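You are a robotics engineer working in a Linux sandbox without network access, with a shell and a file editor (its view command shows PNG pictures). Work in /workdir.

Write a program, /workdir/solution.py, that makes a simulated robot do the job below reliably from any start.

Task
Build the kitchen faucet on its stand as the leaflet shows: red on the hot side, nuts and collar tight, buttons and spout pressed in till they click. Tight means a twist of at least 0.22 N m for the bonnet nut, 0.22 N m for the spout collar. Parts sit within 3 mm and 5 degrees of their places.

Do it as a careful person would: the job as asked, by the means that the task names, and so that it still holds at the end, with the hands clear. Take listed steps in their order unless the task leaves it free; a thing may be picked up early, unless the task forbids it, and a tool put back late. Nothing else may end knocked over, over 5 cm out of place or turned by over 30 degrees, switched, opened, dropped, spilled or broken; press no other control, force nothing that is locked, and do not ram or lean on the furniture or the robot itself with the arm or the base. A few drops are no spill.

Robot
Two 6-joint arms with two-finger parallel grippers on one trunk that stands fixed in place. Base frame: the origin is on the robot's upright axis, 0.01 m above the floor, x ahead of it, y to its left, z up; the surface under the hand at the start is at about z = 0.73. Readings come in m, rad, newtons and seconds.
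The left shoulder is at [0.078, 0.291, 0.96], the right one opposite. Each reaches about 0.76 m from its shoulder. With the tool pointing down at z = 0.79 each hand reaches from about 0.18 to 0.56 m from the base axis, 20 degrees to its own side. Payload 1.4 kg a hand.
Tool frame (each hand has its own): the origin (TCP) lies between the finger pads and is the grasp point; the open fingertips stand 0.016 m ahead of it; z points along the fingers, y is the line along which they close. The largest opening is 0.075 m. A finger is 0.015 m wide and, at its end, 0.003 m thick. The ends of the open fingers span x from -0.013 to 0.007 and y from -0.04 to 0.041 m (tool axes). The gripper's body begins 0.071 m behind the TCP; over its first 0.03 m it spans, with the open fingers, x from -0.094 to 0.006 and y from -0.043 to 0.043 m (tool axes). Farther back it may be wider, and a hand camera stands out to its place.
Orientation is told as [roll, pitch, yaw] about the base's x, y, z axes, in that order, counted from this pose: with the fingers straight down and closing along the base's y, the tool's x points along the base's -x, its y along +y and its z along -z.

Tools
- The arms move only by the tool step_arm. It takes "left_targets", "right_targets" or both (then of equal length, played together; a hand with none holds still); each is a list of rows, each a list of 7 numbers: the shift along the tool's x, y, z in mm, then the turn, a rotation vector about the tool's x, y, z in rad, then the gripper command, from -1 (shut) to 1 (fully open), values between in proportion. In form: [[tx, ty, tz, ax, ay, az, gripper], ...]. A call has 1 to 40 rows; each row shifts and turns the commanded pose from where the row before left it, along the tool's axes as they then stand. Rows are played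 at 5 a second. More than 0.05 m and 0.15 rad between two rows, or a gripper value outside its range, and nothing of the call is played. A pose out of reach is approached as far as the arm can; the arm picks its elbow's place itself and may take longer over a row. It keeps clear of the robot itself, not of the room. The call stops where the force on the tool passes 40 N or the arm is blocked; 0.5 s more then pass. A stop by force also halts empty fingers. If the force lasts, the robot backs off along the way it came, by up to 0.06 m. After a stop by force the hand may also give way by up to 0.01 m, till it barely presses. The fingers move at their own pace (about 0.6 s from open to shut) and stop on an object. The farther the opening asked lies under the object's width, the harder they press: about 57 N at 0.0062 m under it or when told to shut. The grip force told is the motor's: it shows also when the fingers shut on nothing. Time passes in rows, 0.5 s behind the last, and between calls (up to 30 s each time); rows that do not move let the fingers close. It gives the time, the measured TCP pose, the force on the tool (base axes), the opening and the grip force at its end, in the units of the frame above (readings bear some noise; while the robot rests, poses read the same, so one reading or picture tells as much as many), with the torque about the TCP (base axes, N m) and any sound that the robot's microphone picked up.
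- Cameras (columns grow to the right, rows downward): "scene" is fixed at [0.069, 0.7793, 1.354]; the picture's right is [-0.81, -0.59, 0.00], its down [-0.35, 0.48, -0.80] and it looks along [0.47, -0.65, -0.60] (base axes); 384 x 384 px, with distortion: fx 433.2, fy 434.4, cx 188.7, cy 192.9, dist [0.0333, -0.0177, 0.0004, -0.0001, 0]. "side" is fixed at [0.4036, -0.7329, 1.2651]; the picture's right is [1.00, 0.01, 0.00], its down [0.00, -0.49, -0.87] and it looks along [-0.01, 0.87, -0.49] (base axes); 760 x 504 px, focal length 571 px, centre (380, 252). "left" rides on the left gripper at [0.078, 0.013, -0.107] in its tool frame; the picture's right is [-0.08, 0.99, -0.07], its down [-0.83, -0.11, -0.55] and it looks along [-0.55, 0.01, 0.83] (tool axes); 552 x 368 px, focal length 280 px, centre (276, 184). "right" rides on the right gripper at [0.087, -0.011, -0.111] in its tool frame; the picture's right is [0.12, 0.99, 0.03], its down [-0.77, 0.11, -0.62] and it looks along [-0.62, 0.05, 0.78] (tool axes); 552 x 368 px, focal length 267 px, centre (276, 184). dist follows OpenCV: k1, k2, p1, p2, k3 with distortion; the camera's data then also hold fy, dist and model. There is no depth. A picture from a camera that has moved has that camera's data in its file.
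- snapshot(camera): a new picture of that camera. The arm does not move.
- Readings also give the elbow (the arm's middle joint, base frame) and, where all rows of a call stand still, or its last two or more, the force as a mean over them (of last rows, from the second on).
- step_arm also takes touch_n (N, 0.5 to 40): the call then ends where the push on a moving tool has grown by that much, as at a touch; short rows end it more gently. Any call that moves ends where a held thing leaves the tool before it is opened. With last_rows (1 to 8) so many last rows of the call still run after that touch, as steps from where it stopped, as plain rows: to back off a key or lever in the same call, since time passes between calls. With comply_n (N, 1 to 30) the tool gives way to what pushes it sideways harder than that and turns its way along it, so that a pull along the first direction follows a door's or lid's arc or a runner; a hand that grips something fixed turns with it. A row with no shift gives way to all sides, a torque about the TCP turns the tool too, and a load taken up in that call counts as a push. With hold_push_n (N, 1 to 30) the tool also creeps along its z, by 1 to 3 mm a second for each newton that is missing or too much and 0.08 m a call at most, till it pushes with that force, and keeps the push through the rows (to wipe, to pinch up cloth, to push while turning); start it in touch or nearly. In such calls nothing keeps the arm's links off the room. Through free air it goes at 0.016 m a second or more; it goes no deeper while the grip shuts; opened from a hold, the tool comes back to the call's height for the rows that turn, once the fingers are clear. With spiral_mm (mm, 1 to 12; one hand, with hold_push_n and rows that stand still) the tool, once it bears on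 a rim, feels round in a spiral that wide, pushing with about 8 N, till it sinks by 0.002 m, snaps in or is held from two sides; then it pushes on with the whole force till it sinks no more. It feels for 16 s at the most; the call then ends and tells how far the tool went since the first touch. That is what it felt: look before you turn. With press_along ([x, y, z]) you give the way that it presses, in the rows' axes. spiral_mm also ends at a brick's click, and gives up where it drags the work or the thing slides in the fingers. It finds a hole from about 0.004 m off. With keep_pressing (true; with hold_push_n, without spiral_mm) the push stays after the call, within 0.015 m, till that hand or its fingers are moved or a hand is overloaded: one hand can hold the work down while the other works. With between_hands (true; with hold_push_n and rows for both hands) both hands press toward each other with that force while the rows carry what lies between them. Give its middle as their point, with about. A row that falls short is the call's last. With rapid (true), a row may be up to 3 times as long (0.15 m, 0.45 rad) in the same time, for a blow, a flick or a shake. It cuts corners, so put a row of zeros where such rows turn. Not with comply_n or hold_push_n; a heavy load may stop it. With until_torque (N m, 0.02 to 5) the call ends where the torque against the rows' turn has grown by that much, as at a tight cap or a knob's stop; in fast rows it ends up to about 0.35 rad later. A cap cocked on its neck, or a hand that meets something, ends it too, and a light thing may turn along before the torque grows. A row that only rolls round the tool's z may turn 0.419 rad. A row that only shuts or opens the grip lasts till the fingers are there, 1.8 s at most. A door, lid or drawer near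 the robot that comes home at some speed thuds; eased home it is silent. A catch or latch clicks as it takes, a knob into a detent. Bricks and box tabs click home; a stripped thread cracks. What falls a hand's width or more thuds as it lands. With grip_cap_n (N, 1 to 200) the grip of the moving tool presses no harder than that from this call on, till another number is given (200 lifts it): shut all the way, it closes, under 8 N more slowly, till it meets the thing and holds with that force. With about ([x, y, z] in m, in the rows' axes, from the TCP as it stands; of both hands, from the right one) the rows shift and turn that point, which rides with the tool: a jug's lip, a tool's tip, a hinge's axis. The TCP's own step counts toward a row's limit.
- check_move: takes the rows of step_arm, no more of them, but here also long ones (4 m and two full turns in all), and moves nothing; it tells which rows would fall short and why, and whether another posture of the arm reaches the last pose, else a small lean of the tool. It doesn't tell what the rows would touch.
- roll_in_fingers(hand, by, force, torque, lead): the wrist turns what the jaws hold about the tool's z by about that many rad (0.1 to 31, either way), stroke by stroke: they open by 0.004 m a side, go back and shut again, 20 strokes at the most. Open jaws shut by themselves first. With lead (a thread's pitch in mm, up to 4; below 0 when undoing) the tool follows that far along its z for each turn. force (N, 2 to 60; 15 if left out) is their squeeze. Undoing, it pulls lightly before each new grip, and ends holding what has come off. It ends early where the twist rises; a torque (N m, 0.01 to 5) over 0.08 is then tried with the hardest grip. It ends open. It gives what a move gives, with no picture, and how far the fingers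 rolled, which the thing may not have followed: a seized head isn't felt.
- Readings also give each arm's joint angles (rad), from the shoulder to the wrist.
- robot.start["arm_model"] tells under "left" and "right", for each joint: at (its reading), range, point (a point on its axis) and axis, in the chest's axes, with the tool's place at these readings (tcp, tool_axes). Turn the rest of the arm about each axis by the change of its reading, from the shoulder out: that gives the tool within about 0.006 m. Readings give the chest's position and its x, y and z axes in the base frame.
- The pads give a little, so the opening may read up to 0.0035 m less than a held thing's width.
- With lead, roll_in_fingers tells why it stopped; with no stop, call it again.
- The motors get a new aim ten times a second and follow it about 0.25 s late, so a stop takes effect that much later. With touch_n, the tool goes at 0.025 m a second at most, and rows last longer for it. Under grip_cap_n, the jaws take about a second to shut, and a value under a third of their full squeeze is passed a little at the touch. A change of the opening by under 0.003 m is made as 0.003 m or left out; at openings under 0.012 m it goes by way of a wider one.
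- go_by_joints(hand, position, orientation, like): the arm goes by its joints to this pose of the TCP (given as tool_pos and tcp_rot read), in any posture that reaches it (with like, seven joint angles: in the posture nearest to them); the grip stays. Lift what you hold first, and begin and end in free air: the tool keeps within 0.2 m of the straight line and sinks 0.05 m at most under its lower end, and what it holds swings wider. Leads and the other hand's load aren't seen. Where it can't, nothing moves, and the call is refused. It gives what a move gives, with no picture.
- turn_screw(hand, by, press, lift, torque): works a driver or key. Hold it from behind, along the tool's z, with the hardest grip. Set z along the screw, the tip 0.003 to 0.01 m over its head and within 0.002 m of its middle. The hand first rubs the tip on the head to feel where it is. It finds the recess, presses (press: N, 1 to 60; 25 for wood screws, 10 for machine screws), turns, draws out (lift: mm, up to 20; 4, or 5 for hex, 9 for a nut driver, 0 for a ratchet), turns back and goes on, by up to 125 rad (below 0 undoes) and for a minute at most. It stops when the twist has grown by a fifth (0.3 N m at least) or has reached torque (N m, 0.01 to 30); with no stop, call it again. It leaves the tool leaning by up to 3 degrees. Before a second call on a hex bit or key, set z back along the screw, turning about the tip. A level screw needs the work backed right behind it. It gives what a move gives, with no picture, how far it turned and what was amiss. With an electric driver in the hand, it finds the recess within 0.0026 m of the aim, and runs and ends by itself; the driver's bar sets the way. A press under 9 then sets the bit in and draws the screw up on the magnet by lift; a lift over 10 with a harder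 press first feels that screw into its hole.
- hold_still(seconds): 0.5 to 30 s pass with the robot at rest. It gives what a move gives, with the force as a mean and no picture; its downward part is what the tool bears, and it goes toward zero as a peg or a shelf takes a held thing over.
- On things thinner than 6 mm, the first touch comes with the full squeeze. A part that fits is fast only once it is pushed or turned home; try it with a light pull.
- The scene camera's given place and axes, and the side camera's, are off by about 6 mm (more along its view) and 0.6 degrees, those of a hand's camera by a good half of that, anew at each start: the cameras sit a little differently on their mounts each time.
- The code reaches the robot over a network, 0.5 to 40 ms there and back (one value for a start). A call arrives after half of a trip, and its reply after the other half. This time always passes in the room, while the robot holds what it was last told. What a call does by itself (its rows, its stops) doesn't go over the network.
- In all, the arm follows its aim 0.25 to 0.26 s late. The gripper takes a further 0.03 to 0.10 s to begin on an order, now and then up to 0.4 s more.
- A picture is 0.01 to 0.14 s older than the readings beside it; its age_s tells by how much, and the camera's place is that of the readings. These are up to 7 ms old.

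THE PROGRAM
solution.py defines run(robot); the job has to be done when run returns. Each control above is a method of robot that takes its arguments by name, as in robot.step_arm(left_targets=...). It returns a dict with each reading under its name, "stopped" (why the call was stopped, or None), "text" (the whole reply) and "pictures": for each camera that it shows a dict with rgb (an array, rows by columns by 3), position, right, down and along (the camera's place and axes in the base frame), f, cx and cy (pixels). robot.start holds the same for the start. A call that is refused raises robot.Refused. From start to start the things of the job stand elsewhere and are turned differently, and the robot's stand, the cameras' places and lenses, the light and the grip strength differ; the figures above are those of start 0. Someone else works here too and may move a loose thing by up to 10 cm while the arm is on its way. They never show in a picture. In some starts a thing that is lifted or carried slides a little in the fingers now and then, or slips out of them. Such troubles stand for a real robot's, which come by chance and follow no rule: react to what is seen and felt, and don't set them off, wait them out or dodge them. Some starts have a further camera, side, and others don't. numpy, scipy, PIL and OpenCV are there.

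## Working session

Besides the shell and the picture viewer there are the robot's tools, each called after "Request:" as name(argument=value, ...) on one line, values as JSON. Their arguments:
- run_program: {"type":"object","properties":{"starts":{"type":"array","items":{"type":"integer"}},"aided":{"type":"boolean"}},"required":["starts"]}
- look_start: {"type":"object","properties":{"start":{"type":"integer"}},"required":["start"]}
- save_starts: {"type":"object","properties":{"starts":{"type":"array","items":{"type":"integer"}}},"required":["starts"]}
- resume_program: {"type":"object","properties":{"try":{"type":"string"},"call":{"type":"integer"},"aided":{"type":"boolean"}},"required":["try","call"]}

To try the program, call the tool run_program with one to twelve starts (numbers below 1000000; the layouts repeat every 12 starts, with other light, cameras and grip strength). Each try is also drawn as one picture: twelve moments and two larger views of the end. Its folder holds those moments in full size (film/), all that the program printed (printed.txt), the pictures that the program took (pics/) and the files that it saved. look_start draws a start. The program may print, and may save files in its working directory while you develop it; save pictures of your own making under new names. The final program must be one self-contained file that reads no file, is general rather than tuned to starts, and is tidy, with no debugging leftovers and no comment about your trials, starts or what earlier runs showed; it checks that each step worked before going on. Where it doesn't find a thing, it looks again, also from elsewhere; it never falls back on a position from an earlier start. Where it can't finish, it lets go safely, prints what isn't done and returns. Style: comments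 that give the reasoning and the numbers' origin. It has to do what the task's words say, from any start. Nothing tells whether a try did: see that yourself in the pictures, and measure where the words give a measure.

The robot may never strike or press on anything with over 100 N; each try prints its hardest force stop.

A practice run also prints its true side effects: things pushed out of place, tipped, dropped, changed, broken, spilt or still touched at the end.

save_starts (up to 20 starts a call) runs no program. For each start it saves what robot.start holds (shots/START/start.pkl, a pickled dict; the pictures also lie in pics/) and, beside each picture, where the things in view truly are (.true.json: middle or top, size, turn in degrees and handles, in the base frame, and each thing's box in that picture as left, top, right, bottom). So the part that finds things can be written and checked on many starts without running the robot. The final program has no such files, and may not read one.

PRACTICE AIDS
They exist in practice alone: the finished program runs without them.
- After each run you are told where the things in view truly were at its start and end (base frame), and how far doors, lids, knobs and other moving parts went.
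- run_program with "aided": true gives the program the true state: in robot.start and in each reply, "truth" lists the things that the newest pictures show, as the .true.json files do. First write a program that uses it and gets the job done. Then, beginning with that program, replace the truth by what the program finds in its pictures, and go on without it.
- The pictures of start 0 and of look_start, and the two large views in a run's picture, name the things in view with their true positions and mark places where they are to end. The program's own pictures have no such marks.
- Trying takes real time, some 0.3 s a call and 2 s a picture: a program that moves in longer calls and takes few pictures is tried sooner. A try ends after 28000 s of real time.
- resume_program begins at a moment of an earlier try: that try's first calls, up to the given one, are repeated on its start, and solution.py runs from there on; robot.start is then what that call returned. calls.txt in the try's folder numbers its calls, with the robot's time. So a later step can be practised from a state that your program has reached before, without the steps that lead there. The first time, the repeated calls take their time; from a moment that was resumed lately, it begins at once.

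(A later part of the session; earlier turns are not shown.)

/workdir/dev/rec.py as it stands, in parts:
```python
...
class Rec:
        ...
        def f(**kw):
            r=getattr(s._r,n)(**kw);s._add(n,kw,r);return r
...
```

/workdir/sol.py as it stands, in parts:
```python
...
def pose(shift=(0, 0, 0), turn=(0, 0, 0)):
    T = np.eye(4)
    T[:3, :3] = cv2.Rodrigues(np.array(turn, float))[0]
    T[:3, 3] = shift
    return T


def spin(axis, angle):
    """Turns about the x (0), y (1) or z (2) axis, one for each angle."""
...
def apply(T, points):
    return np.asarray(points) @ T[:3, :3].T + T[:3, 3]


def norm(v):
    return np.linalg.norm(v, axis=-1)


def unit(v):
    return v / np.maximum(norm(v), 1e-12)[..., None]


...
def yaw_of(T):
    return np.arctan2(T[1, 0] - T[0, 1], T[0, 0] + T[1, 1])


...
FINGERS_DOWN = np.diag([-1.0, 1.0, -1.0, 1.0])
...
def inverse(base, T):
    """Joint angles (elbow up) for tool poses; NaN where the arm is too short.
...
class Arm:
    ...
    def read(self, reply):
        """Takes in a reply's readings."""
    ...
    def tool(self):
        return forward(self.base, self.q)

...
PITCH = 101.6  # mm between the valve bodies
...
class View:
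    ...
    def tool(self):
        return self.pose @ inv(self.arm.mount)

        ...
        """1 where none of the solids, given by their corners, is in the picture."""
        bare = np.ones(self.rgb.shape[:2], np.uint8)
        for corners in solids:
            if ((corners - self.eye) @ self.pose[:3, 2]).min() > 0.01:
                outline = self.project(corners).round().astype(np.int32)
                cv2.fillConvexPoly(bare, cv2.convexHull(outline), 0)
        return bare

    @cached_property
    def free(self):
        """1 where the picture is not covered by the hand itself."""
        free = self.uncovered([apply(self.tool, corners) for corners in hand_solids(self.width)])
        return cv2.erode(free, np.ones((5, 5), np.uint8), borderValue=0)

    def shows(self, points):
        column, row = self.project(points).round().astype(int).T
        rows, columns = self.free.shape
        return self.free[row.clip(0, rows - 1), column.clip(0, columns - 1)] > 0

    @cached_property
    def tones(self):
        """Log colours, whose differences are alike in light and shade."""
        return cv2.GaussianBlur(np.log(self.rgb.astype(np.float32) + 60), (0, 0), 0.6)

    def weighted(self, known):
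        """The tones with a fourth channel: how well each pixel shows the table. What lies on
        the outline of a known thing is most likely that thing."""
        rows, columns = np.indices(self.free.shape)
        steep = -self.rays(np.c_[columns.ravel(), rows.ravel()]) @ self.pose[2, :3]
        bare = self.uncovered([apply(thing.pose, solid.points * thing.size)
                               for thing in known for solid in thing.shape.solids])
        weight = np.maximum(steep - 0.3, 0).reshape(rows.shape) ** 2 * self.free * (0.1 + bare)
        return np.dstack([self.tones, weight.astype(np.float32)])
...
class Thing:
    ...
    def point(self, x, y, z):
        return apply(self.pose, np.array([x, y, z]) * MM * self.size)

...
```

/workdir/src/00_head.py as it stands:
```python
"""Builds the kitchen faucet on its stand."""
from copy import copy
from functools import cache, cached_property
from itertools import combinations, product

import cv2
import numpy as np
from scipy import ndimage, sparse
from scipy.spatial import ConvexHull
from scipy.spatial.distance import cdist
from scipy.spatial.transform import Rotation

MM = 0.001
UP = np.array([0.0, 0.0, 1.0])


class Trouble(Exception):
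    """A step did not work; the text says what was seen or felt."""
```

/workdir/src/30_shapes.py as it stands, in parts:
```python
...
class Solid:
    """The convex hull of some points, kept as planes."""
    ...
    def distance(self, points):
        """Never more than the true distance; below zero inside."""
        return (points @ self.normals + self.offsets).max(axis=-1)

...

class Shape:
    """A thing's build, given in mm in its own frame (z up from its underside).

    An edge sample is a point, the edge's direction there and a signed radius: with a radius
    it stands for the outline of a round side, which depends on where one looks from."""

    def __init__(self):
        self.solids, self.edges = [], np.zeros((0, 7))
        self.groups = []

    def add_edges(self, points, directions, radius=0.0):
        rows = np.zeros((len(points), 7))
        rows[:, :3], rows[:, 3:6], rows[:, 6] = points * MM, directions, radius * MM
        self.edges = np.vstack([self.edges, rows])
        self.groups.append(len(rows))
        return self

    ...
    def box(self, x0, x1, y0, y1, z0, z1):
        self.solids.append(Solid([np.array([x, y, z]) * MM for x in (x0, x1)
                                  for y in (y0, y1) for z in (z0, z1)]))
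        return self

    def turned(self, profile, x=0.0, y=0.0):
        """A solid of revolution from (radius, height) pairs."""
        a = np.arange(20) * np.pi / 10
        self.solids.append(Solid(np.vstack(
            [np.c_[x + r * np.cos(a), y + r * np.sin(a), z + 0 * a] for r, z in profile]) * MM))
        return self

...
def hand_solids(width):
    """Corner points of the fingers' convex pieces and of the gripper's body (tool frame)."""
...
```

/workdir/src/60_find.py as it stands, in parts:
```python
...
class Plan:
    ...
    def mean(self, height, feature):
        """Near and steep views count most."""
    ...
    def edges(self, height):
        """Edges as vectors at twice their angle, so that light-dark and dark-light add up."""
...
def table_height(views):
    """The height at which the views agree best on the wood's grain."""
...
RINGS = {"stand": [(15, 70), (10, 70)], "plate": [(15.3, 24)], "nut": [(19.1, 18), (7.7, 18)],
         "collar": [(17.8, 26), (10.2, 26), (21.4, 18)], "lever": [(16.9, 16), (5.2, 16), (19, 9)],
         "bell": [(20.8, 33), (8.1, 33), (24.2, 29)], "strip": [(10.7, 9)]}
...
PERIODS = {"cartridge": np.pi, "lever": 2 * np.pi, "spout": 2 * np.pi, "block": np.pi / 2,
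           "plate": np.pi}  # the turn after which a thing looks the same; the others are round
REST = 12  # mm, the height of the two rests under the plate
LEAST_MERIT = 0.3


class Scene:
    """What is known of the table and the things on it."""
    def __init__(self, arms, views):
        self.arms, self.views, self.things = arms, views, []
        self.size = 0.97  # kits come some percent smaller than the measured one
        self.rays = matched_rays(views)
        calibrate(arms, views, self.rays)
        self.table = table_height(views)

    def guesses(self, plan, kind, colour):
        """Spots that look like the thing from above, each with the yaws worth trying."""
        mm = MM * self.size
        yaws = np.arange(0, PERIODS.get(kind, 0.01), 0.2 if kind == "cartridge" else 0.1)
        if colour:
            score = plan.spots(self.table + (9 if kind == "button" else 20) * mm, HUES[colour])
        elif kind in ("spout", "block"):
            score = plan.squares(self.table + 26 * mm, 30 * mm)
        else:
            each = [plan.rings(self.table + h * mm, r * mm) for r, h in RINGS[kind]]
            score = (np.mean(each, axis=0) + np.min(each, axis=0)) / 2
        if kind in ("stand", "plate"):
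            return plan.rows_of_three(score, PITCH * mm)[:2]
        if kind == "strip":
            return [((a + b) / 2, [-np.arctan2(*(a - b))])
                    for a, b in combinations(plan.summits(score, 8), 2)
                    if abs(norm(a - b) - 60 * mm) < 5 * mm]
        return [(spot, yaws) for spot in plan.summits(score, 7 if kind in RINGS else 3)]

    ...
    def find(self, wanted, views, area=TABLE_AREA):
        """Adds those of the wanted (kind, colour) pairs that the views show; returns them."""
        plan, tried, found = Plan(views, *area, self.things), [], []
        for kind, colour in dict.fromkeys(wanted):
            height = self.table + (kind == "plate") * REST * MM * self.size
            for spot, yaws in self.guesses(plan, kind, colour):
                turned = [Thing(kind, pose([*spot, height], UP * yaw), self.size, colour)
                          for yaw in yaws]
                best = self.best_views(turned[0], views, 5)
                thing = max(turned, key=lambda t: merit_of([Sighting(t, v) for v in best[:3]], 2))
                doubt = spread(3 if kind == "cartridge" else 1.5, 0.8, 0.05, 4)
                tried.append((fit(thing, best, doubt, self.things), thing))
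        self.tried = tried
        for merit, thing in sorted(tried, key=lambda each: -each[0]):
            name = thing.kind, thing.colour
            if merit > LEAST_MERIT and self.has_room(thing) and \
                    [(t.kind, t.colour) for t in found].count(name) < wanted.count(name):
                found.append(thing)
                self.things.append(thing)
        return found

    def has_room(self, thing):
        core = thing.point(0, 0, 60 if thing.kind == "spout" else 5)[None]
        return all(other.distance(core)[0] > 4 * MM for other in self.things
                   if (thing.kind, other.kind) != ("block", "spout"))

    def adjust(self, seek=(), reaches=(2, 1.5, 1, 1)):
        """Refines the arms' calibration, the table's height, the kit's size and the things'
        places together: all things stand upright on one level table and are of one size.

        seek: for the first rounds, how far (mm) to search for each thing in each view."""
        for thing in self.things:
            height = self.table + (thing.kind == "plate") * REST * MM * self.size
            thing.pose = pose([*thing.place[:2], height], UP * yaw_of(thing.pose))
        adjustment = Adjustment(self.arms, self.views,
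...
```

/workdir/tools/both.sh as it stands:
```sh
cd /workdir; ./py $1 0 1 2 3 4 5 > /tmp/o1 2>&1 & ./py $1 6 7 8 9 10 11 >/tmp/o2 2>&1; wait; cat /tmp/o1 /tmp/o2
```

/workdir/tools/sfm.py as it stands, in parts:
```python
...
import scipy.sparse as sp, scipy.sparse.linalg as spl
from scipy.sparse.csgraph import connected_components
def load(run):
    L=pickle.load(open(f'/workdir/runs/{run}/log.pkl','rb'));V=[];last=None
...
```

```bash
cd /workdir
python3 - <<'E'
s=open('src/60_find.py').read()
s=s.replace("LEAST_MERIT = 0.3\n",'''# The merit that a fit must have: between that of the thing itself and that of its look-alikes.
LEAST_MERIT = {"stand": 0.33, "plate": 0.58, "strip": 0.55, "block": 0.5, "nut": 0.52,
               "button": 0.48, "collar": 0.4, "lever": 0.39, "bell": 0.37, "spout": 0.39,
               "cartridge": 0.33}
''').replace("merit > LEAST_MERIT and","merit > LEAST_MERIT[thing.kind] and").replace("7 if kind in RINGS else 3","3 if kind in (\"spout\", \"block\") else 7")
s=s.replace('''        core = thing.point(0, 0, 60 if thing.kind == "spout" else 5)[None]
        return all(other.distance(core)[0] > 4 * MM for other in self.things
                   if (thing.kind, other.kind) != ("block", "spout"))
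''','''        core = np.array([thing.point(0, 0, z) for z in (5, 15)])
        return all(other.distance(core).min() > 4 * MM for other in self.things
                   if {thing.kind, other.kind} != {"block", "spout"})

    def clearance(self, points, but=None, far=0.03):
        """How far points (in the last but one axis) keep from the things and the robot."""
        least = np.min([solid.distance(points) for solid in self.fixtures], axis=0)
        middle = points.reshape(-1, 3).mean(axis=0)
        within = norm(points - middle).max() + far
        for thing in self.things:
            if thing is not but and norm(thing.place - middle) < within + thing.shape.radius:
                least = np.minimum(least, thing.distance(points, far))
        return least.min(axis=-1)
''').replace("        self.table = table_height(views)\n",'''        self.table = table_height(views)
        robot = Shape().box(-150, 135, -430, 430, 845, 905)  # the shelf that bears the arms
        for arm in arms:
            robot.turned([(50, 900), (50, 1050)], *arm.foot[:2] / MM)
        self.fixtures = robot.solids
''')
s=s.replace("    def adjust(",'''    def add_tall_things(self):
        """Whatever else stands high on the table, such as the leaflet, is only to be kept clear
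        of: its hull is taken from the spots where matched sight lines meet."""
        first, ray_a, second, ray_b = self.rays
        poses = np.array([view.pose for view in self.views])
        a = np.einsum("nij,nj->ni", poses[first, :3, :3], ray_a)
        b = np.einsum("nij,nj->ni", poses[second, :3, :3], ray_b)
        between, across = poses[second, :3, 3] - poses[first, :3, 3], np.cross(a, b)
        depth = (np.cross(between, b) * across).sum(axis=1) / norm(across) ** 2
        spots = poses[first, :3, 3] + a * depth[:, None]
        spots = spots[(norm(across) > 0.15) & (np.abs((between * unit(across)).sum(axis=1)) < MM)
                      & (depth > 0.15) & (spots[:, 2] > self.table + 0.015)]
        spots = spots[self.clearance(spots[:, None]) > 0.015]
        near = cdist(spots, spots)
        dense = (near < 0.03).sum(axis=1) > 6
        count, label = connected_components(near[dense][:, dense] < 0.05)
        for group in (spots[dense][label == k] for k in range(count)):
            if len(group) > 30 and norm(np.ptp(group, axis=0)) > 0.05:
                self.fixtures.append(Solid(np.r_[group, group * [1, 1, 0] + UP * self.table]))

    def adjust(''')
open('src/60_find.py','w').write(s)
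s=open('src/00_head.py').read().replace("from scipy.spatial import","from scipy.sparse.csgraph import connected_components\nfrom scipy.spatial import");open('src/00_head.py','w').write(s)
s=open('src/30_shapes.py').read()
s=s.replace("    def add_edges(",'''    @cached_property
    def radius(self):
        return max(norm(solid.points).max() for solid in self.solids)

    @cached_property
    def skin(self):
        return np.vstack([skin_of(solid.points, 8 * MM) for solid in self.solids])

    def joined(self, other, T):
        """This shape with another one fixed to it at a pose."""
        both = Shape()
        both.solids = self.solids + [Solid(apply(T, solid.points)) for solid in other.solids]
        both.edges = np.r_[self.edges, np.c_[apply(T, other.edges[:, :3]),
                                             other.edges[:, 3:6] @ T[:3, :3].T, other.edges[:, 6]]]
        return both

    def add_edges(''',1)
s=s.replace("class Shape:",'''def skin_of(corners, spacing):
    """Points all over the hull of some corners."""
    shares = np.array([(a, b, 24 - a - b) for a in range(25) for b in range(25 - a)]) / 24
    points = np.r_[corners, (shares @ corners[ConvexHull(corners).simplices]).reshape(-1, 3)]
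    return points[np.unique((points / spacing).round(), axis=0, return_index=True)[1]]


class Shape:''')
open('src/30_shapes.py','w').write(s)
E
cat > src/70_plan.py <<'E'
# ---------------------------------------------------------------------------------------------
# Choosing grips and ways
# ---------------------------------------------------------------------------------------------

@cache
def hand_skin(width):
    """Points on the fingers (opened by so many mm), the gripper, the wrist and the camera."""
    spacings = np.repeat([3, 8, 14, 16], 2) * MM
    rest = Shape().turned([(32, -100), (32, -200)], x=-44).box(64, 104, -30, 30, -128, -90)
    return np.vstack([skin_of(*each) for each in zip(hand_solids(width * MM), spacings)]
                     + [skin_of(solid.points, 20 * MM) for solid in rest.solids])


class Grip:
    """The tool's pose in a part's frame (given in mm and degrees) and the part's width there.

    The hand tilts about the line along which it closes, which leaves the pads upright and
    lengthens the reach. The fingertips' lowest edge comes to lie at the given height."""

    def __init__(self, part, width, height, yaw, tilt, x=0.0, y=0.0, cost=0.0):
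        self.tilt, self.width = np.radians(tilt), width * MM * part.size
        self.tool = spin(2, np.radians(yaw)) @ spin(1, -self.tilt) @ FINGERS_DOWN
        tip = apply(self.tool, np.array([(1.5, 0, 16), (6.6, 0, 16), (-3.5, 0, 16)]) * MM)
        if part.kind == "spout":  # taken high over the table, so with the pads' middle
            tip = 0.3 * tip[:1]
        self.tool[:3, 3] = np.array([x, y, height]) * MM * part.size - [*tip[0, :2], tip[:, 2].min()]
        self.cost = cost


def grips_for(part):
    tilts, yaws = range(-10, 60, 5), range(0, 360, 15)
    if part.kind == "plate":  # off its middle, its weight twists the grip
        return [Grip(part, 58, 1, 90, tilt, y=y, cost=(y / 40) ** 2)
                for tilt in range(-20, 50, 5) for y in range(-110, 111, 10)]
    if part.kind == "cartridge":  # by the neck, which stays out of the valve body
        return [Grip(part, 14.4, 26, yaw, tilt) for tilt in tilts for yaw in yaws[:12]]
    if part.kind == "lever":  # by the hub, with no finger on the handle
        return [Grip(part, 38, 1.5, yaw, tilt) for tilt in tilts for yaw in yaws
                if abs(yaw % 180 - 90) > 40]
    if part.kind == "spout":
        return [Grip(part, 19.4, z, yaw, tilt, cost=0.5) for z in (65, 85, 105)
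                for tilt in range(10, 91, 10) for yaw in yaws] + \
               [Grip(part, 19.4, 113 + 55 * np.sin(a), yaw, tilt, x=55 * np.cos(a) - 55, cost=a)
                for a in (0.1, 0.4, 0.7) for tilt in range(-20, 70, 5) for yaw in (0, 180)]
    width, heights = {"nut": (38.2, [3, 7]), "collar": (42.8, [4, 9]), "button": (21.8, [1]),
                      "bell": (49.5, [10, 18])}[part.kind]
    return [Grip(part, width, z, 0, tilt, cost=0.3 * k)
            for tilt in tilts for k, z in enumerate(heights)]


def alike(part):
    """The turns about its axis that leave a part as it is."""
    return spin(2, np.arange(0, 2 * np.pi - 0.01, PERIODS.get(part.kind, np.pi / 12)))


def lifted(T, height):
    return pose(UP * height) @ T


def strain(arm, tools):
    """A cost of tool poses that grows toward the joints' ends, and is endless beyond."""
    q = inverse(arm.base, tools)
    slack = arm.slack(q)
    cost = (np.maximum(0.25 - slack, 0) / 0.2) ** 2 + 0.1 * q[..., 5] ** 2 + 0.5 * q[..., 4] ** 2
    return np.where(slack > 0.04, cost, np.inf)


def best_turn(scene, arm, part, at, grip, rise):
    """Of the tool poses that have a part at a pose in a grip: (cost, tool, opening) of the best.

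    The hand must be able to rise from there, and should have room with its fingers open."""
    tools = at @ alike(part) @ grip.tool
    costs = np.maximum(strain(arm, tools), strain(arm, lifted(tools, rise)))
    best, there = (np.inf, None, None), part.at(at)
    for k in np.argsort(costs):
        for spare, cost in ((20, 0), (12, 0.5), (7, 1.5)):
            if costs[k] + cost >= best[0]:
                break
            opening = min(round(grip.width / MM + spare), 75)
            skin = hand_skin(opening)
            points = apply(tools[k], skin)
            back = points[skin[:, 2] < -0.045]
            room = min(scene.clearance(points, part), there.distance(back).min() + 3 * MM,
                       back[:, 2].min() - scene.table)
            if room > -1 * MM and there.distance(points).min() > 2 * MM:
                cost += costs[k] + (max(8 * MM - room, 0) / (3 * MM)) ** 2
                best = min(best, (cost, tools[k], opening * MM), key=lambda each: each[0])
    return best


def plan_carry(scene, part, start, goal, rise, fine=True, arms=None):
    """The best way to take a part at one pose and have it at another in the same grip, as
    (cost, arm, grip). For fine work the camera has to look steeply down."""
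    best = (np.inf, None, None)
    for grip in sorted(grips_for(part), key=lambda grip: grip.cost + abs(grip.tilt)):
        for arm in arms or scene.arms:
            cost = grip.cost + (grip.tilt / (0.4 if fine and part.kind != "spout" else 1.0)) ** 4
            for at, up in ((goal, rise), (start, DRAW_OUT.get(part.kind, 0.02))):
                if cost < best[0]:
                    cost += best_turn(scene, arm, part, at, grip, up)[0]
            best = min(best, (cost, arm, grip), key=lambda each: each[0])
    return best


DRAW_OUT = {"spout": 0.045}  # m straight up that free it from its block


E
tools/build.sh; tools/both.sh /tmp/b.py | grep -o '^[0-9]* [0-9]* size.\{17\}\|[a-z ]*[0-9,!a-z]*###'| tr '\n' ' '; cat > /tmp/p.py <<'E'
from dv import *
import time
SE=dict(plate=(41,40),cartridge=(46.5,35),nut=(55,62),collar=(55,26),bell=(53,64),lever=(86.5,30),button=(102,15),spout=(52,45))
for s in map(int,sys.argv[1:]):
    S,TT=pickle.load(open(f'/tmp/s{s}.pkl','rb'));t0=time.time();S.add_tall_things();st=S.things[0];o=[]
    for t in S.things:
        if t.kind not in SE:continue
        for y in ([0] if t.kind in('plate','collar','spout') else [1] if t.colour=='red' else [-1] if t.colour else [1,-1]):
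            goal=st.pose@pose(np.array([0,y*PITCH,SE[t.kind][0]])*MM*S.size,UP*y*np.pi/2*(t.kind=='lever'))
            c,a,g=plan_carry(S,t,t.pose,goal,SE[t.kind][1]*MM)
            if c>2 or t.kind in('plate','spout'):o.append(f"{t.kind[:4]}{y or ''} {c:.1f}"+(f"{a.side[0]}{np.degrees(g.tilt):.0f}" if a else '')+(str((g.tool[:3,3]/MM).round())+f'{np.degrees(yaw_of(g.tool@FINGERS_DOWN)):.0f}' if a and t.kind in('plate','spout') else ''))
    print(s,f'{time.time()-t0:.0f}s',[[round(float(norm((st.point(0,y*PITCH,0)-a.foot)[:2])),2) for a in S.arms] for y in(1,0,-1)],[(f.points.max(0)*100).round() for f in S.fixtures[3:]],'\n   ',' | '.join(o))
E
echo; tools/both.sh /tmp/p.py
```

```text
0 16 size 0.994 1.004 19s  1 16 size 1.001 1.006 18s   spout 48,27### 2 14 size 0.940 0.947 18s  3 15 size 1.001 1.007 16s  4 16 size 0.979 0.985 17s   spout 64,38### 5 15 size 0.974 0.980 17s   bell 73,20###  spout 61,35### 6 16 size 0.936 0.940 19s  7 16 size 0.996 1.000 20s   spout 54,34### 8 14 size 0.959 0.968 18s  9 16 size 0.942 0.947 18s  10 16 size 0.951 0.957 17s  11 14 size 0.967 0.969 16s   spout 59,36###  red car 21###  blue ca 25### 
0 6s [[0.41, 0.68], [0.45, 0.61], [0.51, 0.56]] [array([84., 35., 89.])] 
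    plat 7.4l-10[ 0. -6. 17.]90 | bell1 5.5l35 | spou 3.1r70[-1. -4. 87.]75 | bell1 9.7l40 | cart1 3.5l5 | cart-1 3.6l10
1 7s [[0.46, 0.64], [0.49, 0.57], [0.54, 0.5]] [array([79., 30., 88.])] 
    plat 30.3l45[ -0. -90.  17.]90 | nut1 9.3l40 | nut-1 9.3l40 | bell1 14.9r45 | cart1 10.3l25 | spou 2.3r60[ 1. -4. 88.]105 | leve1 inf | leve-1 8.4r35 | cart-1 4.2l20
2 5s [[0.37, 0.69], [0.4, 0.62], [0.44, 0.55]] [array([77., 35., 87.])] 
    plat 5.9l-5[ 0.  3. 17.]90 | bell1 6.0l35 | spou 3.1r70[-0. -4. 82.]90 | cart1 2.7l15 | cart-1 2.8l15
3 5s [[0.34, 0.77], [0.34, 0.69], [0.38, 0.61]] [array([74., 31., 85.])] 
    plat 5.8l-5[ 0.  3. 17.]90 | butt-1 2.4l-5 | bell1 14.9l45 | bell-1 14.9l45 | cart1 4.3l-10 | cart-1 3.6l5 | spou 3.2r70[-0. -4. 87.]90
4 6s [[0.46, 0.65], [0.48, 0.58], [0.52, 0.51]] [array([79., 24., 91.])] 
    plat 21.2r35[  -0. -116.   18.]90 | spou 2.3r60[ 1. -4. 86.]105 | leve1 5.7l35 | cart1 3.2l10 | cart-1 3.5l15
5 6s [[0.38, 0.71], [0.4, 0.64], [0.45, 0.58]] [array([76., 35., 90.]), array([63., 72., 79.])] 
    plat 6.7l-15[ 0.  6. 17.]90 | nut1 2.9l30 | nut-1 2.9l30 | spou 3.0r70[-1. -4. 85.]75 | leve1 inf | leve-1 10.6r40 | leve1 3.8l30 | cart-1 3.2l10 | cart1 3.1l10
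6 7s [[0.42, 0.72], [0.43, 0.64], [0.46, 0.57]] [array([81., 30., 90.]), array([78., 75., 81.])] 
    plat 7.4l-20[ 0. 16. 17.]90 | coll 5.4l35 | bell1 5.5l35 | leve1 inf | spou 3.0r70[-1. -4. 82.]75 | cart1 3.1l10 | leve1 inf | leve-1 6.2l35 | cart-1 3.1l10
7 8s [[0.45, 0.74], [0.46, 0.66], [0.49, 0.59]] [array([79., 29., 87.])] 
    plat inf | butt-1 7.2l35 | leve1 inf | leve-1 23.4l45 | leve1 2.7l25 | bell1 inf | bell-1 23.0r50 | bell1 9.8l40 | bell-1 2.9r30 | spou 3.0r70[-1. -4. 87.]75 | cart1 3.4l5 | cart-1 3.5l10
8 5s [[0.3, 0.87], [0.3, 0.82], [0.33, 0.77]] [array([53., 66., 87.])] 
    plat 5.8l-5[ 0.  3. 17.]90 | cart1 3.0l10 | spou 1.9l55[-16.   0. 145.]0 | cart-1 3.0l15 | bell1 inf | bell-1 inf
9 7s [[0.36, 0.69], [0.39, 0.62], [0.44, 0.56]] [array([74., 29., 89.]), array([69., 73., 80.])] 
    plat 5.8l5[ 0.  0. 17.]90 | nut1 3.3l30 | nut-1 3.3l30 | butt1 4.3l30 | spou 3.0r70[-1. -4. 82.]75 | bell1 inf | bell-1 17.5r40 | cart1 2.8l15 | cart-1 2.9l15
10 7s [[0.47, 0.66], [0.48, 0.57], [0.51, 0.5]] [array([82., 23., 89.])] 
    plat inf | nut1 14.9l45 | nut-1 14.9l45 | butt1 inf | bell1 5.5l35 | leve1 inf | spou 2.1r60[ 1. -4. 84.]105 | bell1 15.3r45 | cart1 2.9l15 | cart-1 4.2l25
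11 4s [[0.4, 0.77], [0.41, 0.69], [0.43, 0.62]] [array([78., 36., 87.]), array([75., 86., 81.])] 
    plat 8.8l-15[  0. -43.  17.]90 | butt-1 5.4l35 | leve1 10.4l40 | leve-1 4.0l30 | spou 3.0r70[-1. -4. 84.]75 | bell1 15.1l45 | bell-1 5.7r35
```

```bash
cd /workdir && wc -l src/*.py dev/*.py tools/* && cat src/00_head.py src/10_kin.py src/20_arm.py
```

```text
   21 src/00_head.py
  124 src/10_kin.py
  164 src/20_arm.py
  130 src/30_shapes.py
   55 src/35_parts.py
   83 src/40_view.py
  180 src/50_fit.py
  114 src/55_calib.py
  255 src/60_find.py
  107 src/70_plan.py
   50 dev/m1.py
   19 dev/m2.py
   26 dev/rec.py
    1 tools/both.sh
    3 tools/build.sh
   72 tools/dv.py
   13 tools/mont.py
   67 tools/sfm.py
   15 tools/starts.py
 1499 total
"""Builds the kitchen faucet on its stand."""
from copy import copy
from functools import cache, cached_property
from itertools import combinations, product

import cv2
import numpy as np
from scipy import ndimage, sparse
from scipy.sparse.csgraph import connected_components
from scipy.spatial import ConvexHull
from scipy.spatial.distance import cdist
from scipy.spatial.transform import Rotation

MM = 0.001
UP = np.array([0.0, 0.0, 1.0])


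class Trouble(Exception):
    """A step did not work; the text says what was seen or felt."""


# ---------------------------------------------------------------------------------------------
# Poses (4 x 4 matrices, singly or stacked) and the arm's kinematics
# ---------------------------------------------------------------------------------------------

def pose(shift=(0, 0, 0), turn=(0, 0, 0)):
    T = np.eye(4)
    T[:3, :3] = cv2.Rodrigues(np.array(turn, float))[0]
    T[:3, 3] = shift
    return T


def spin(axis, angle):
    """Turns about the x (0), y (1) or z (2) axis, one for each angle."""
    angle = np.asarray(angle, float)
    T = np.zeros(angle.shape + (4, 4))
    a, b = (axis + 1) % 3, (axis + 2) % 3
    T[..., axis, axis] = T[..., 3, 3] = 1
    T[..., a, a] = T[..., b, b] = np.cos(angle)
    T[..., b, a] = np.sin(angle)
    T[..., a, b] = -np.sin(angle)
    return T


def inv(T):
    return np.linalg.inv(T)


def apply(T, points):
    return np.asarray(points) @ T[:3, :3].T + T[:3, 3]


def norm(v):
    return np.linalg.norm(v, axis=-1)


def unit(v):
    return v / np.maximum(norm(v), 1e-12)[..., None]


def wrap(angle, period=2 * np.pi):
    return (angle + period / 2) % period - period / 2


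def rotvec(R):
    return Rotation.from_matrix(R).as_rotvec()


def yaw_of(T):
    return np.arctan2(T[1, 0] - T[0, 1], T[0, 0] + T[1, 1])


def lean_of(T):
    return np.arccos(np.clip(T[2, 2], -1, 1))


def gap(A, B):
    """Shift and turn, in the outer frame's axes, that bring pose A to pose B."""
    return np.r_[B[:3, 3] - A[:3, 3], rotvec(B[:3, :3] @ A[:3, :3].T)]


def moved(T, step):
    """The inverse of gap: pose T shifted, and turned about its own origin."""
    out = pose(T[:3, 3] + step[:3], step[3:] if len(step) > 3 else (0, 0, 0))
    out[:3, :3] = out[:3, :3] @ T[:3, :3]
    return out


# The chain below is robot.start["arm_model"] brought to the posture with the upper arm upright,
# the forearm ahead and the fingers down. Angles are counted from there, alike for both arms.
FINGERS_DOWN = np.diag([-1.0, 1.0, -1.0, 1.0])
JOINT_AXES = (2, 1, 1, 1, 0, 2)
LINKS = np.array([[20, 0, 0], [0, 0, 264], [245, 0, 60], [0, 0, -74], [0, 0, 0],
                  [-44, 0, -166.3]]) * MM
JOINTS = [0, 1, 3, 4, 5, 6]  # the third of the seven readings is a blank
JOINT_ZERO = np.array([0, 0, 1, 1, 1, 0]) * np.pi / 2
JOINT_SIGN = {"left": np.array([-1, 1, 1, 1, 1, 1]), "right": np.array([1, 1, 1, 1, -1, -1])}


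def chain(base, q):
    """The frames of the six joints, then that of the tool."""
    T, frames = base, []
    for i in range(6):
        T = T @ spin(JOINT_AXES[i], q[..., i])
        frames.append(T)
        T = T @ pose(LINKS[i])
    return frames + [T @ FINGERS_DOWN]


def forward(base, q):
    return chain(base, q)[-1]


def jacobian(base, q, point=None):
    """Shift of a point on the hand (the TCP if left out) and turn, per turn of each joint."""
    frames = chain(base, q)
    point = frames[-1][:3, 3] if point is None else point
    axes = np.array([F[:3, a] for F, a in zip(frames, JOINT_AXES)])
    levers = point - np.array([F[:3, 3] for F in frames[:6]])
    return np.vstack([np.cross(axes, levers).T, axes.T])


def inverse(base, T):
    """Joint angles (elbow up) for tool poses; NaN where the arm is too short.

    The last two axes meet in a point that lies in the arm's upright plane, which gives a
    closed form."""
    T = inv(base) @ T
    M = (T @ FINGERS_DOWN)[..., :3, :3]
    wrist = T[..., :3, 3] - M @ LINKS[5]
    q1 = np.arctan2(wrist[..., 1], wrist[..., 0])
    N = spin(2, -q1)[..., :3, :3] @ M
    pitch = np.arctan2(N[..., 0, 2], N[..., 2, 2])
    q5 = -np.arcsin(np.clip(N[..., 1, 2], -1, 1))
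    q6 = np.arctan2(N[..., 1, 0], N[..., 1, 1])
    out = np.hypot(wrist[..., 0], wrist[..., 1]) - LINKS[0, 0] - LINKS[3, 2] * np.sin(pitch)
    up = wrist[..., 2] - LINKS[3, 2] * np.cos(pitch)
    upper, fore = norm(LINKS[1]), norm(LINKS[2])
    with np.errstate(invalid="ignore"):
        bend = np.arccos((out ** 2 + up ** 2 - upper ** 2 - fore ** 2) / (2 * upper * fore))
    q2 = np.arctan2(out, up) - np.arctan2(fore * np.sin(bend), upper + fore * np.cos(bend))
    q3 = bend - np.arctan2(LINKS[2, 0], LINKS[2, 2])
    return np.stack([q1, q2, q3, pitch - q2 - q3, q5, q6], axis=-1)


# ---------------------------------------------------------------------------------------------
# One soft arm
# ---------------------------------------------------------------------------------------------

# Measured on this kind of arm, joint by joint from the shoulder out.
FRICTION = np.array([7, 20, 16, 13, 13, 13]) * 1e-3  # rad by which a joint trails its aim
DROOP = np.array([0, 3, 5, -1, 0, 0]) * 1e-3         # rad by which it rests past its aim
STIFFNESS = np.array([80, 80, 80, 10, 10, 10.0])     # N m per rad between aim and motor
WINDUP = np.array([0.06, 0.06, 0.06, 0.12, 0.16, 0.16])  # gear twist per rad of that lag
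BACKLASH = np.array([2.3, 0, 0, 0, 0, 0]) * 1e-3     # play that gravity does not take up
WRIST_SAG = 0.010     # rad by which the wrist gives when the hand is held out level
SHOULDER_SAG = 0.012  # rad per metre that the wrist stands out from the shoulder
FOOT_LEAN = np.array([0, -0.015])  # rad by which an arm's foot mostly leans back
OPENING = 0.075


def sag(q):
    pitch = q[1] + q[2] + q[3]
    out = LINKS[1, 2] * np.sin(q[1]) + LINKS[2, 0] * np.cos(q[1] + q[2])
    return np.array([0, SHOULDER_SAG * out, 0, -WRIST_SAG * np.sin(pitch),
                     -0.7 * WRIST_SAG * np.sin(q[4]) * np.cos(pitch), 0])


class Arm:
    """Keeps the motors' aim, the readings and the calibration of one arm.

    The aim is worked out joint by joint, so that friction can be allowed for and a push is
    a pure force; step_arm gets the tool poses that belong to those joint angles."""

    def __init__(self, robot, side):
        self.robot, self.side = robot, side
        model = robot.start["arm_model"][side]
        self.foot = np.array(robot.start["chest position"]) + [*model["point"][0][:2], 0]
        ends = (np.array(model["range"])[JOINTS].T - JOINT_ZERO) * JOINT_SIGN[side]
        self.low, self.high = ends.min(axis=0), ends.max(axis=0)
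        self.errors = np.zeros(11)  # six joints' offsets, the foot's lean (2) and shift (3)
        self.mount = None           # the camera's pose in the tool frame
        self.kick = np.array([1.6 * FRICTION, 1.6 * FRICTION])  # least pulse that moves: -, +
        self.grip = 1.0
        self.sounds = []
        self.read(robot.start)
        self.aim = self.motors.copy()

    def read(self, reply):
        """Takes in a reply's readings."""
        self.reply = reply
        side = self.side
        self.motors = (np.array(reply[side + "_joint angles"])[JOINTS] - JOINT_ZERO) \
            * JOINT_SIGN[side]
        self.told = pose(reply[side + "_tool_pos"],
                         Rotation.from_euler("xyz", reply[side + "_tcp_rot"]).as_rotvec()) \
            @ FINGERS_DOWN
        self.width = reply[side + "_width"]
        self.force = np.array(reply[side + "_wrist_force"])

    @property
    def offset(self):
        """True joint angles minus their readings."""
        return self.errors[:6]

    @property
    def base(self):
        return pose(self.foot + self.errors[8:], [*self.errors[6:8] + FOOT_LEAN, 0])

    @property
    def q(self):
        """Best estimate of the true joint angles."""
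        lag = self.aim - self.motors
        return (self.motors + self.offset + sag(self.motors) - WINDUP * lag
                - BACKLASH * np.clip(lag / (0.7 * FRICTION), -1, 1))

    @property
    def tool(self):
        return forward(self.base, self.q)

    def motors_for(self, q):
        return q - self.offset - sag(q)

    def slack(self, q):
        """How far (rad) true joint angles stay from the joints' ends and a straight elbow."""
        m = q - self.offset
        straight = q[..., 2] + np.arctan2(LINKS[2, 0], LINKS[2, 2]) - 0.25
        least = np.minimum(np.minimum(m - self.low, self.high - m).min(axis=-1), straight)
        return np.nan_to_num(least, nan=-1.0)

    def play(self, aims, grips=None, **options):
        """Sends motor aims, one a row."""
        grips = [self.grip] * len(aims) if grips is None else grips
        for first in range(0, len(aims), 40):
            rows, before = [], forward(self.base, self.aim)
            for aim, grip in zip(aims[first:first + 40], grips[first:first + 40]):
                self.aim, self.grip = np.clip(aim, self.low + 0.004, self.high - 0.004), grip
                after = forward(self.base, self.aim)
                step = inv(before) @ after
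                rows.append([*map(float, step[:3, 3] / MM), *map(float, rotvec(step[:3, :3])),
                             float(grip)])
                before = after
            self.read(self.robot.step_arm(**{self.side + "_targets": rows}, **options))

    def follow(self, path, relax=True):
        """Runs through true joint angles, each joint's aim leading by its friction."""
        path = np.array([self.motors_for(q) for q in path])
        steps = np.diff(path, axis=0, prepend=[self.motors])
        lead, aims = np.zeros(6), []
        for m, step in zip(path, steps):
            lead = np.clip(lead + step / 0.002, -1, 1)
            aims.append(m - DROOP + FRICTION * lead)
        if relax:
            aims += [aims[-1]] * 5 + [path[-1] - DROOP]
        self.play(self.spaced(aims))

    def spaced(self, aims):
        """Adds rows where a step would pass step_arm's 0.05 m and 0.15 rad."""
        out = [self.aim]
        for aim in aims:
            count = 1
            while True:
                part = np.linspace(out[-1], aim, count + 1)
                T = forward(self.base, part)
                step = inv(T[:-1]) @ T[1:]
                if norm(step[:, :3, 3]).max() < 0.048 and \
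                        norm(rotvec(step[:, :3, :3])).max() < 0.145:
                    break
                count += 1
            out += list(part[1:])
        return out[1:]

    def line(self, goal, step=0.02):
        """True joint angles along the straight way from here to a tool pose."""
        here = self.tool
        way = gap(here, goal)
        count = int(max(norm(way[:3]) / step, norm(way[3:]) / (4 * step))) + 1
        return inverse(self.base, np.array([moved(here, way * k / count)
                                            for k in range(1, count + 1)]))

    def nudge(self, change):
        """Moves joints by a few mrad. A steady aim would stick and then jump; a pulse of
        one row moves a joint by about 0.43 of what it has beyond the breakaway."""
        before, way = self.motors.copy(), (change > 0).astype(int)
        size = np.abs(change)
        used = size > 0
        pulse = self.kick[way, range(6)] + size + np.minimum(1.3 * size, 0.008 + 0.2 * size)
        rest = before - DROOP
        self.play(self.spaced([rest + np.sign(change) * pulse, rest + change]))
        short = size - (self.motors - before) * np.sign(change)
        self.kick[way, range(6)] += used * np.clip(0.7 * short, -0.003, 0.003)

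    def settle(self, goal, within=1.5 * MM, tries=5):
        """Corrects by the readings until the tool is at a pose."""
        for _ in range(tries):
            miss = gap(self.tool, goal)
            if norm(miss[:3]) < within and norm(miss[3:]) < 0.02:
                return
            change = inverse(self.base, goal) - self.q
            self.nudge(np.where(np.abs(change) > 0.0015, change, 0))

    def set_grip(self, width, **options):
        self.play([self.aim], [np.clip(2 * width / OPENING - 1, -1, 1)], **options)

    def look(self):
        picture = self.robot.snapshot(camera=self.side)["pictures"][self.side]
        return View(picture, self)
```

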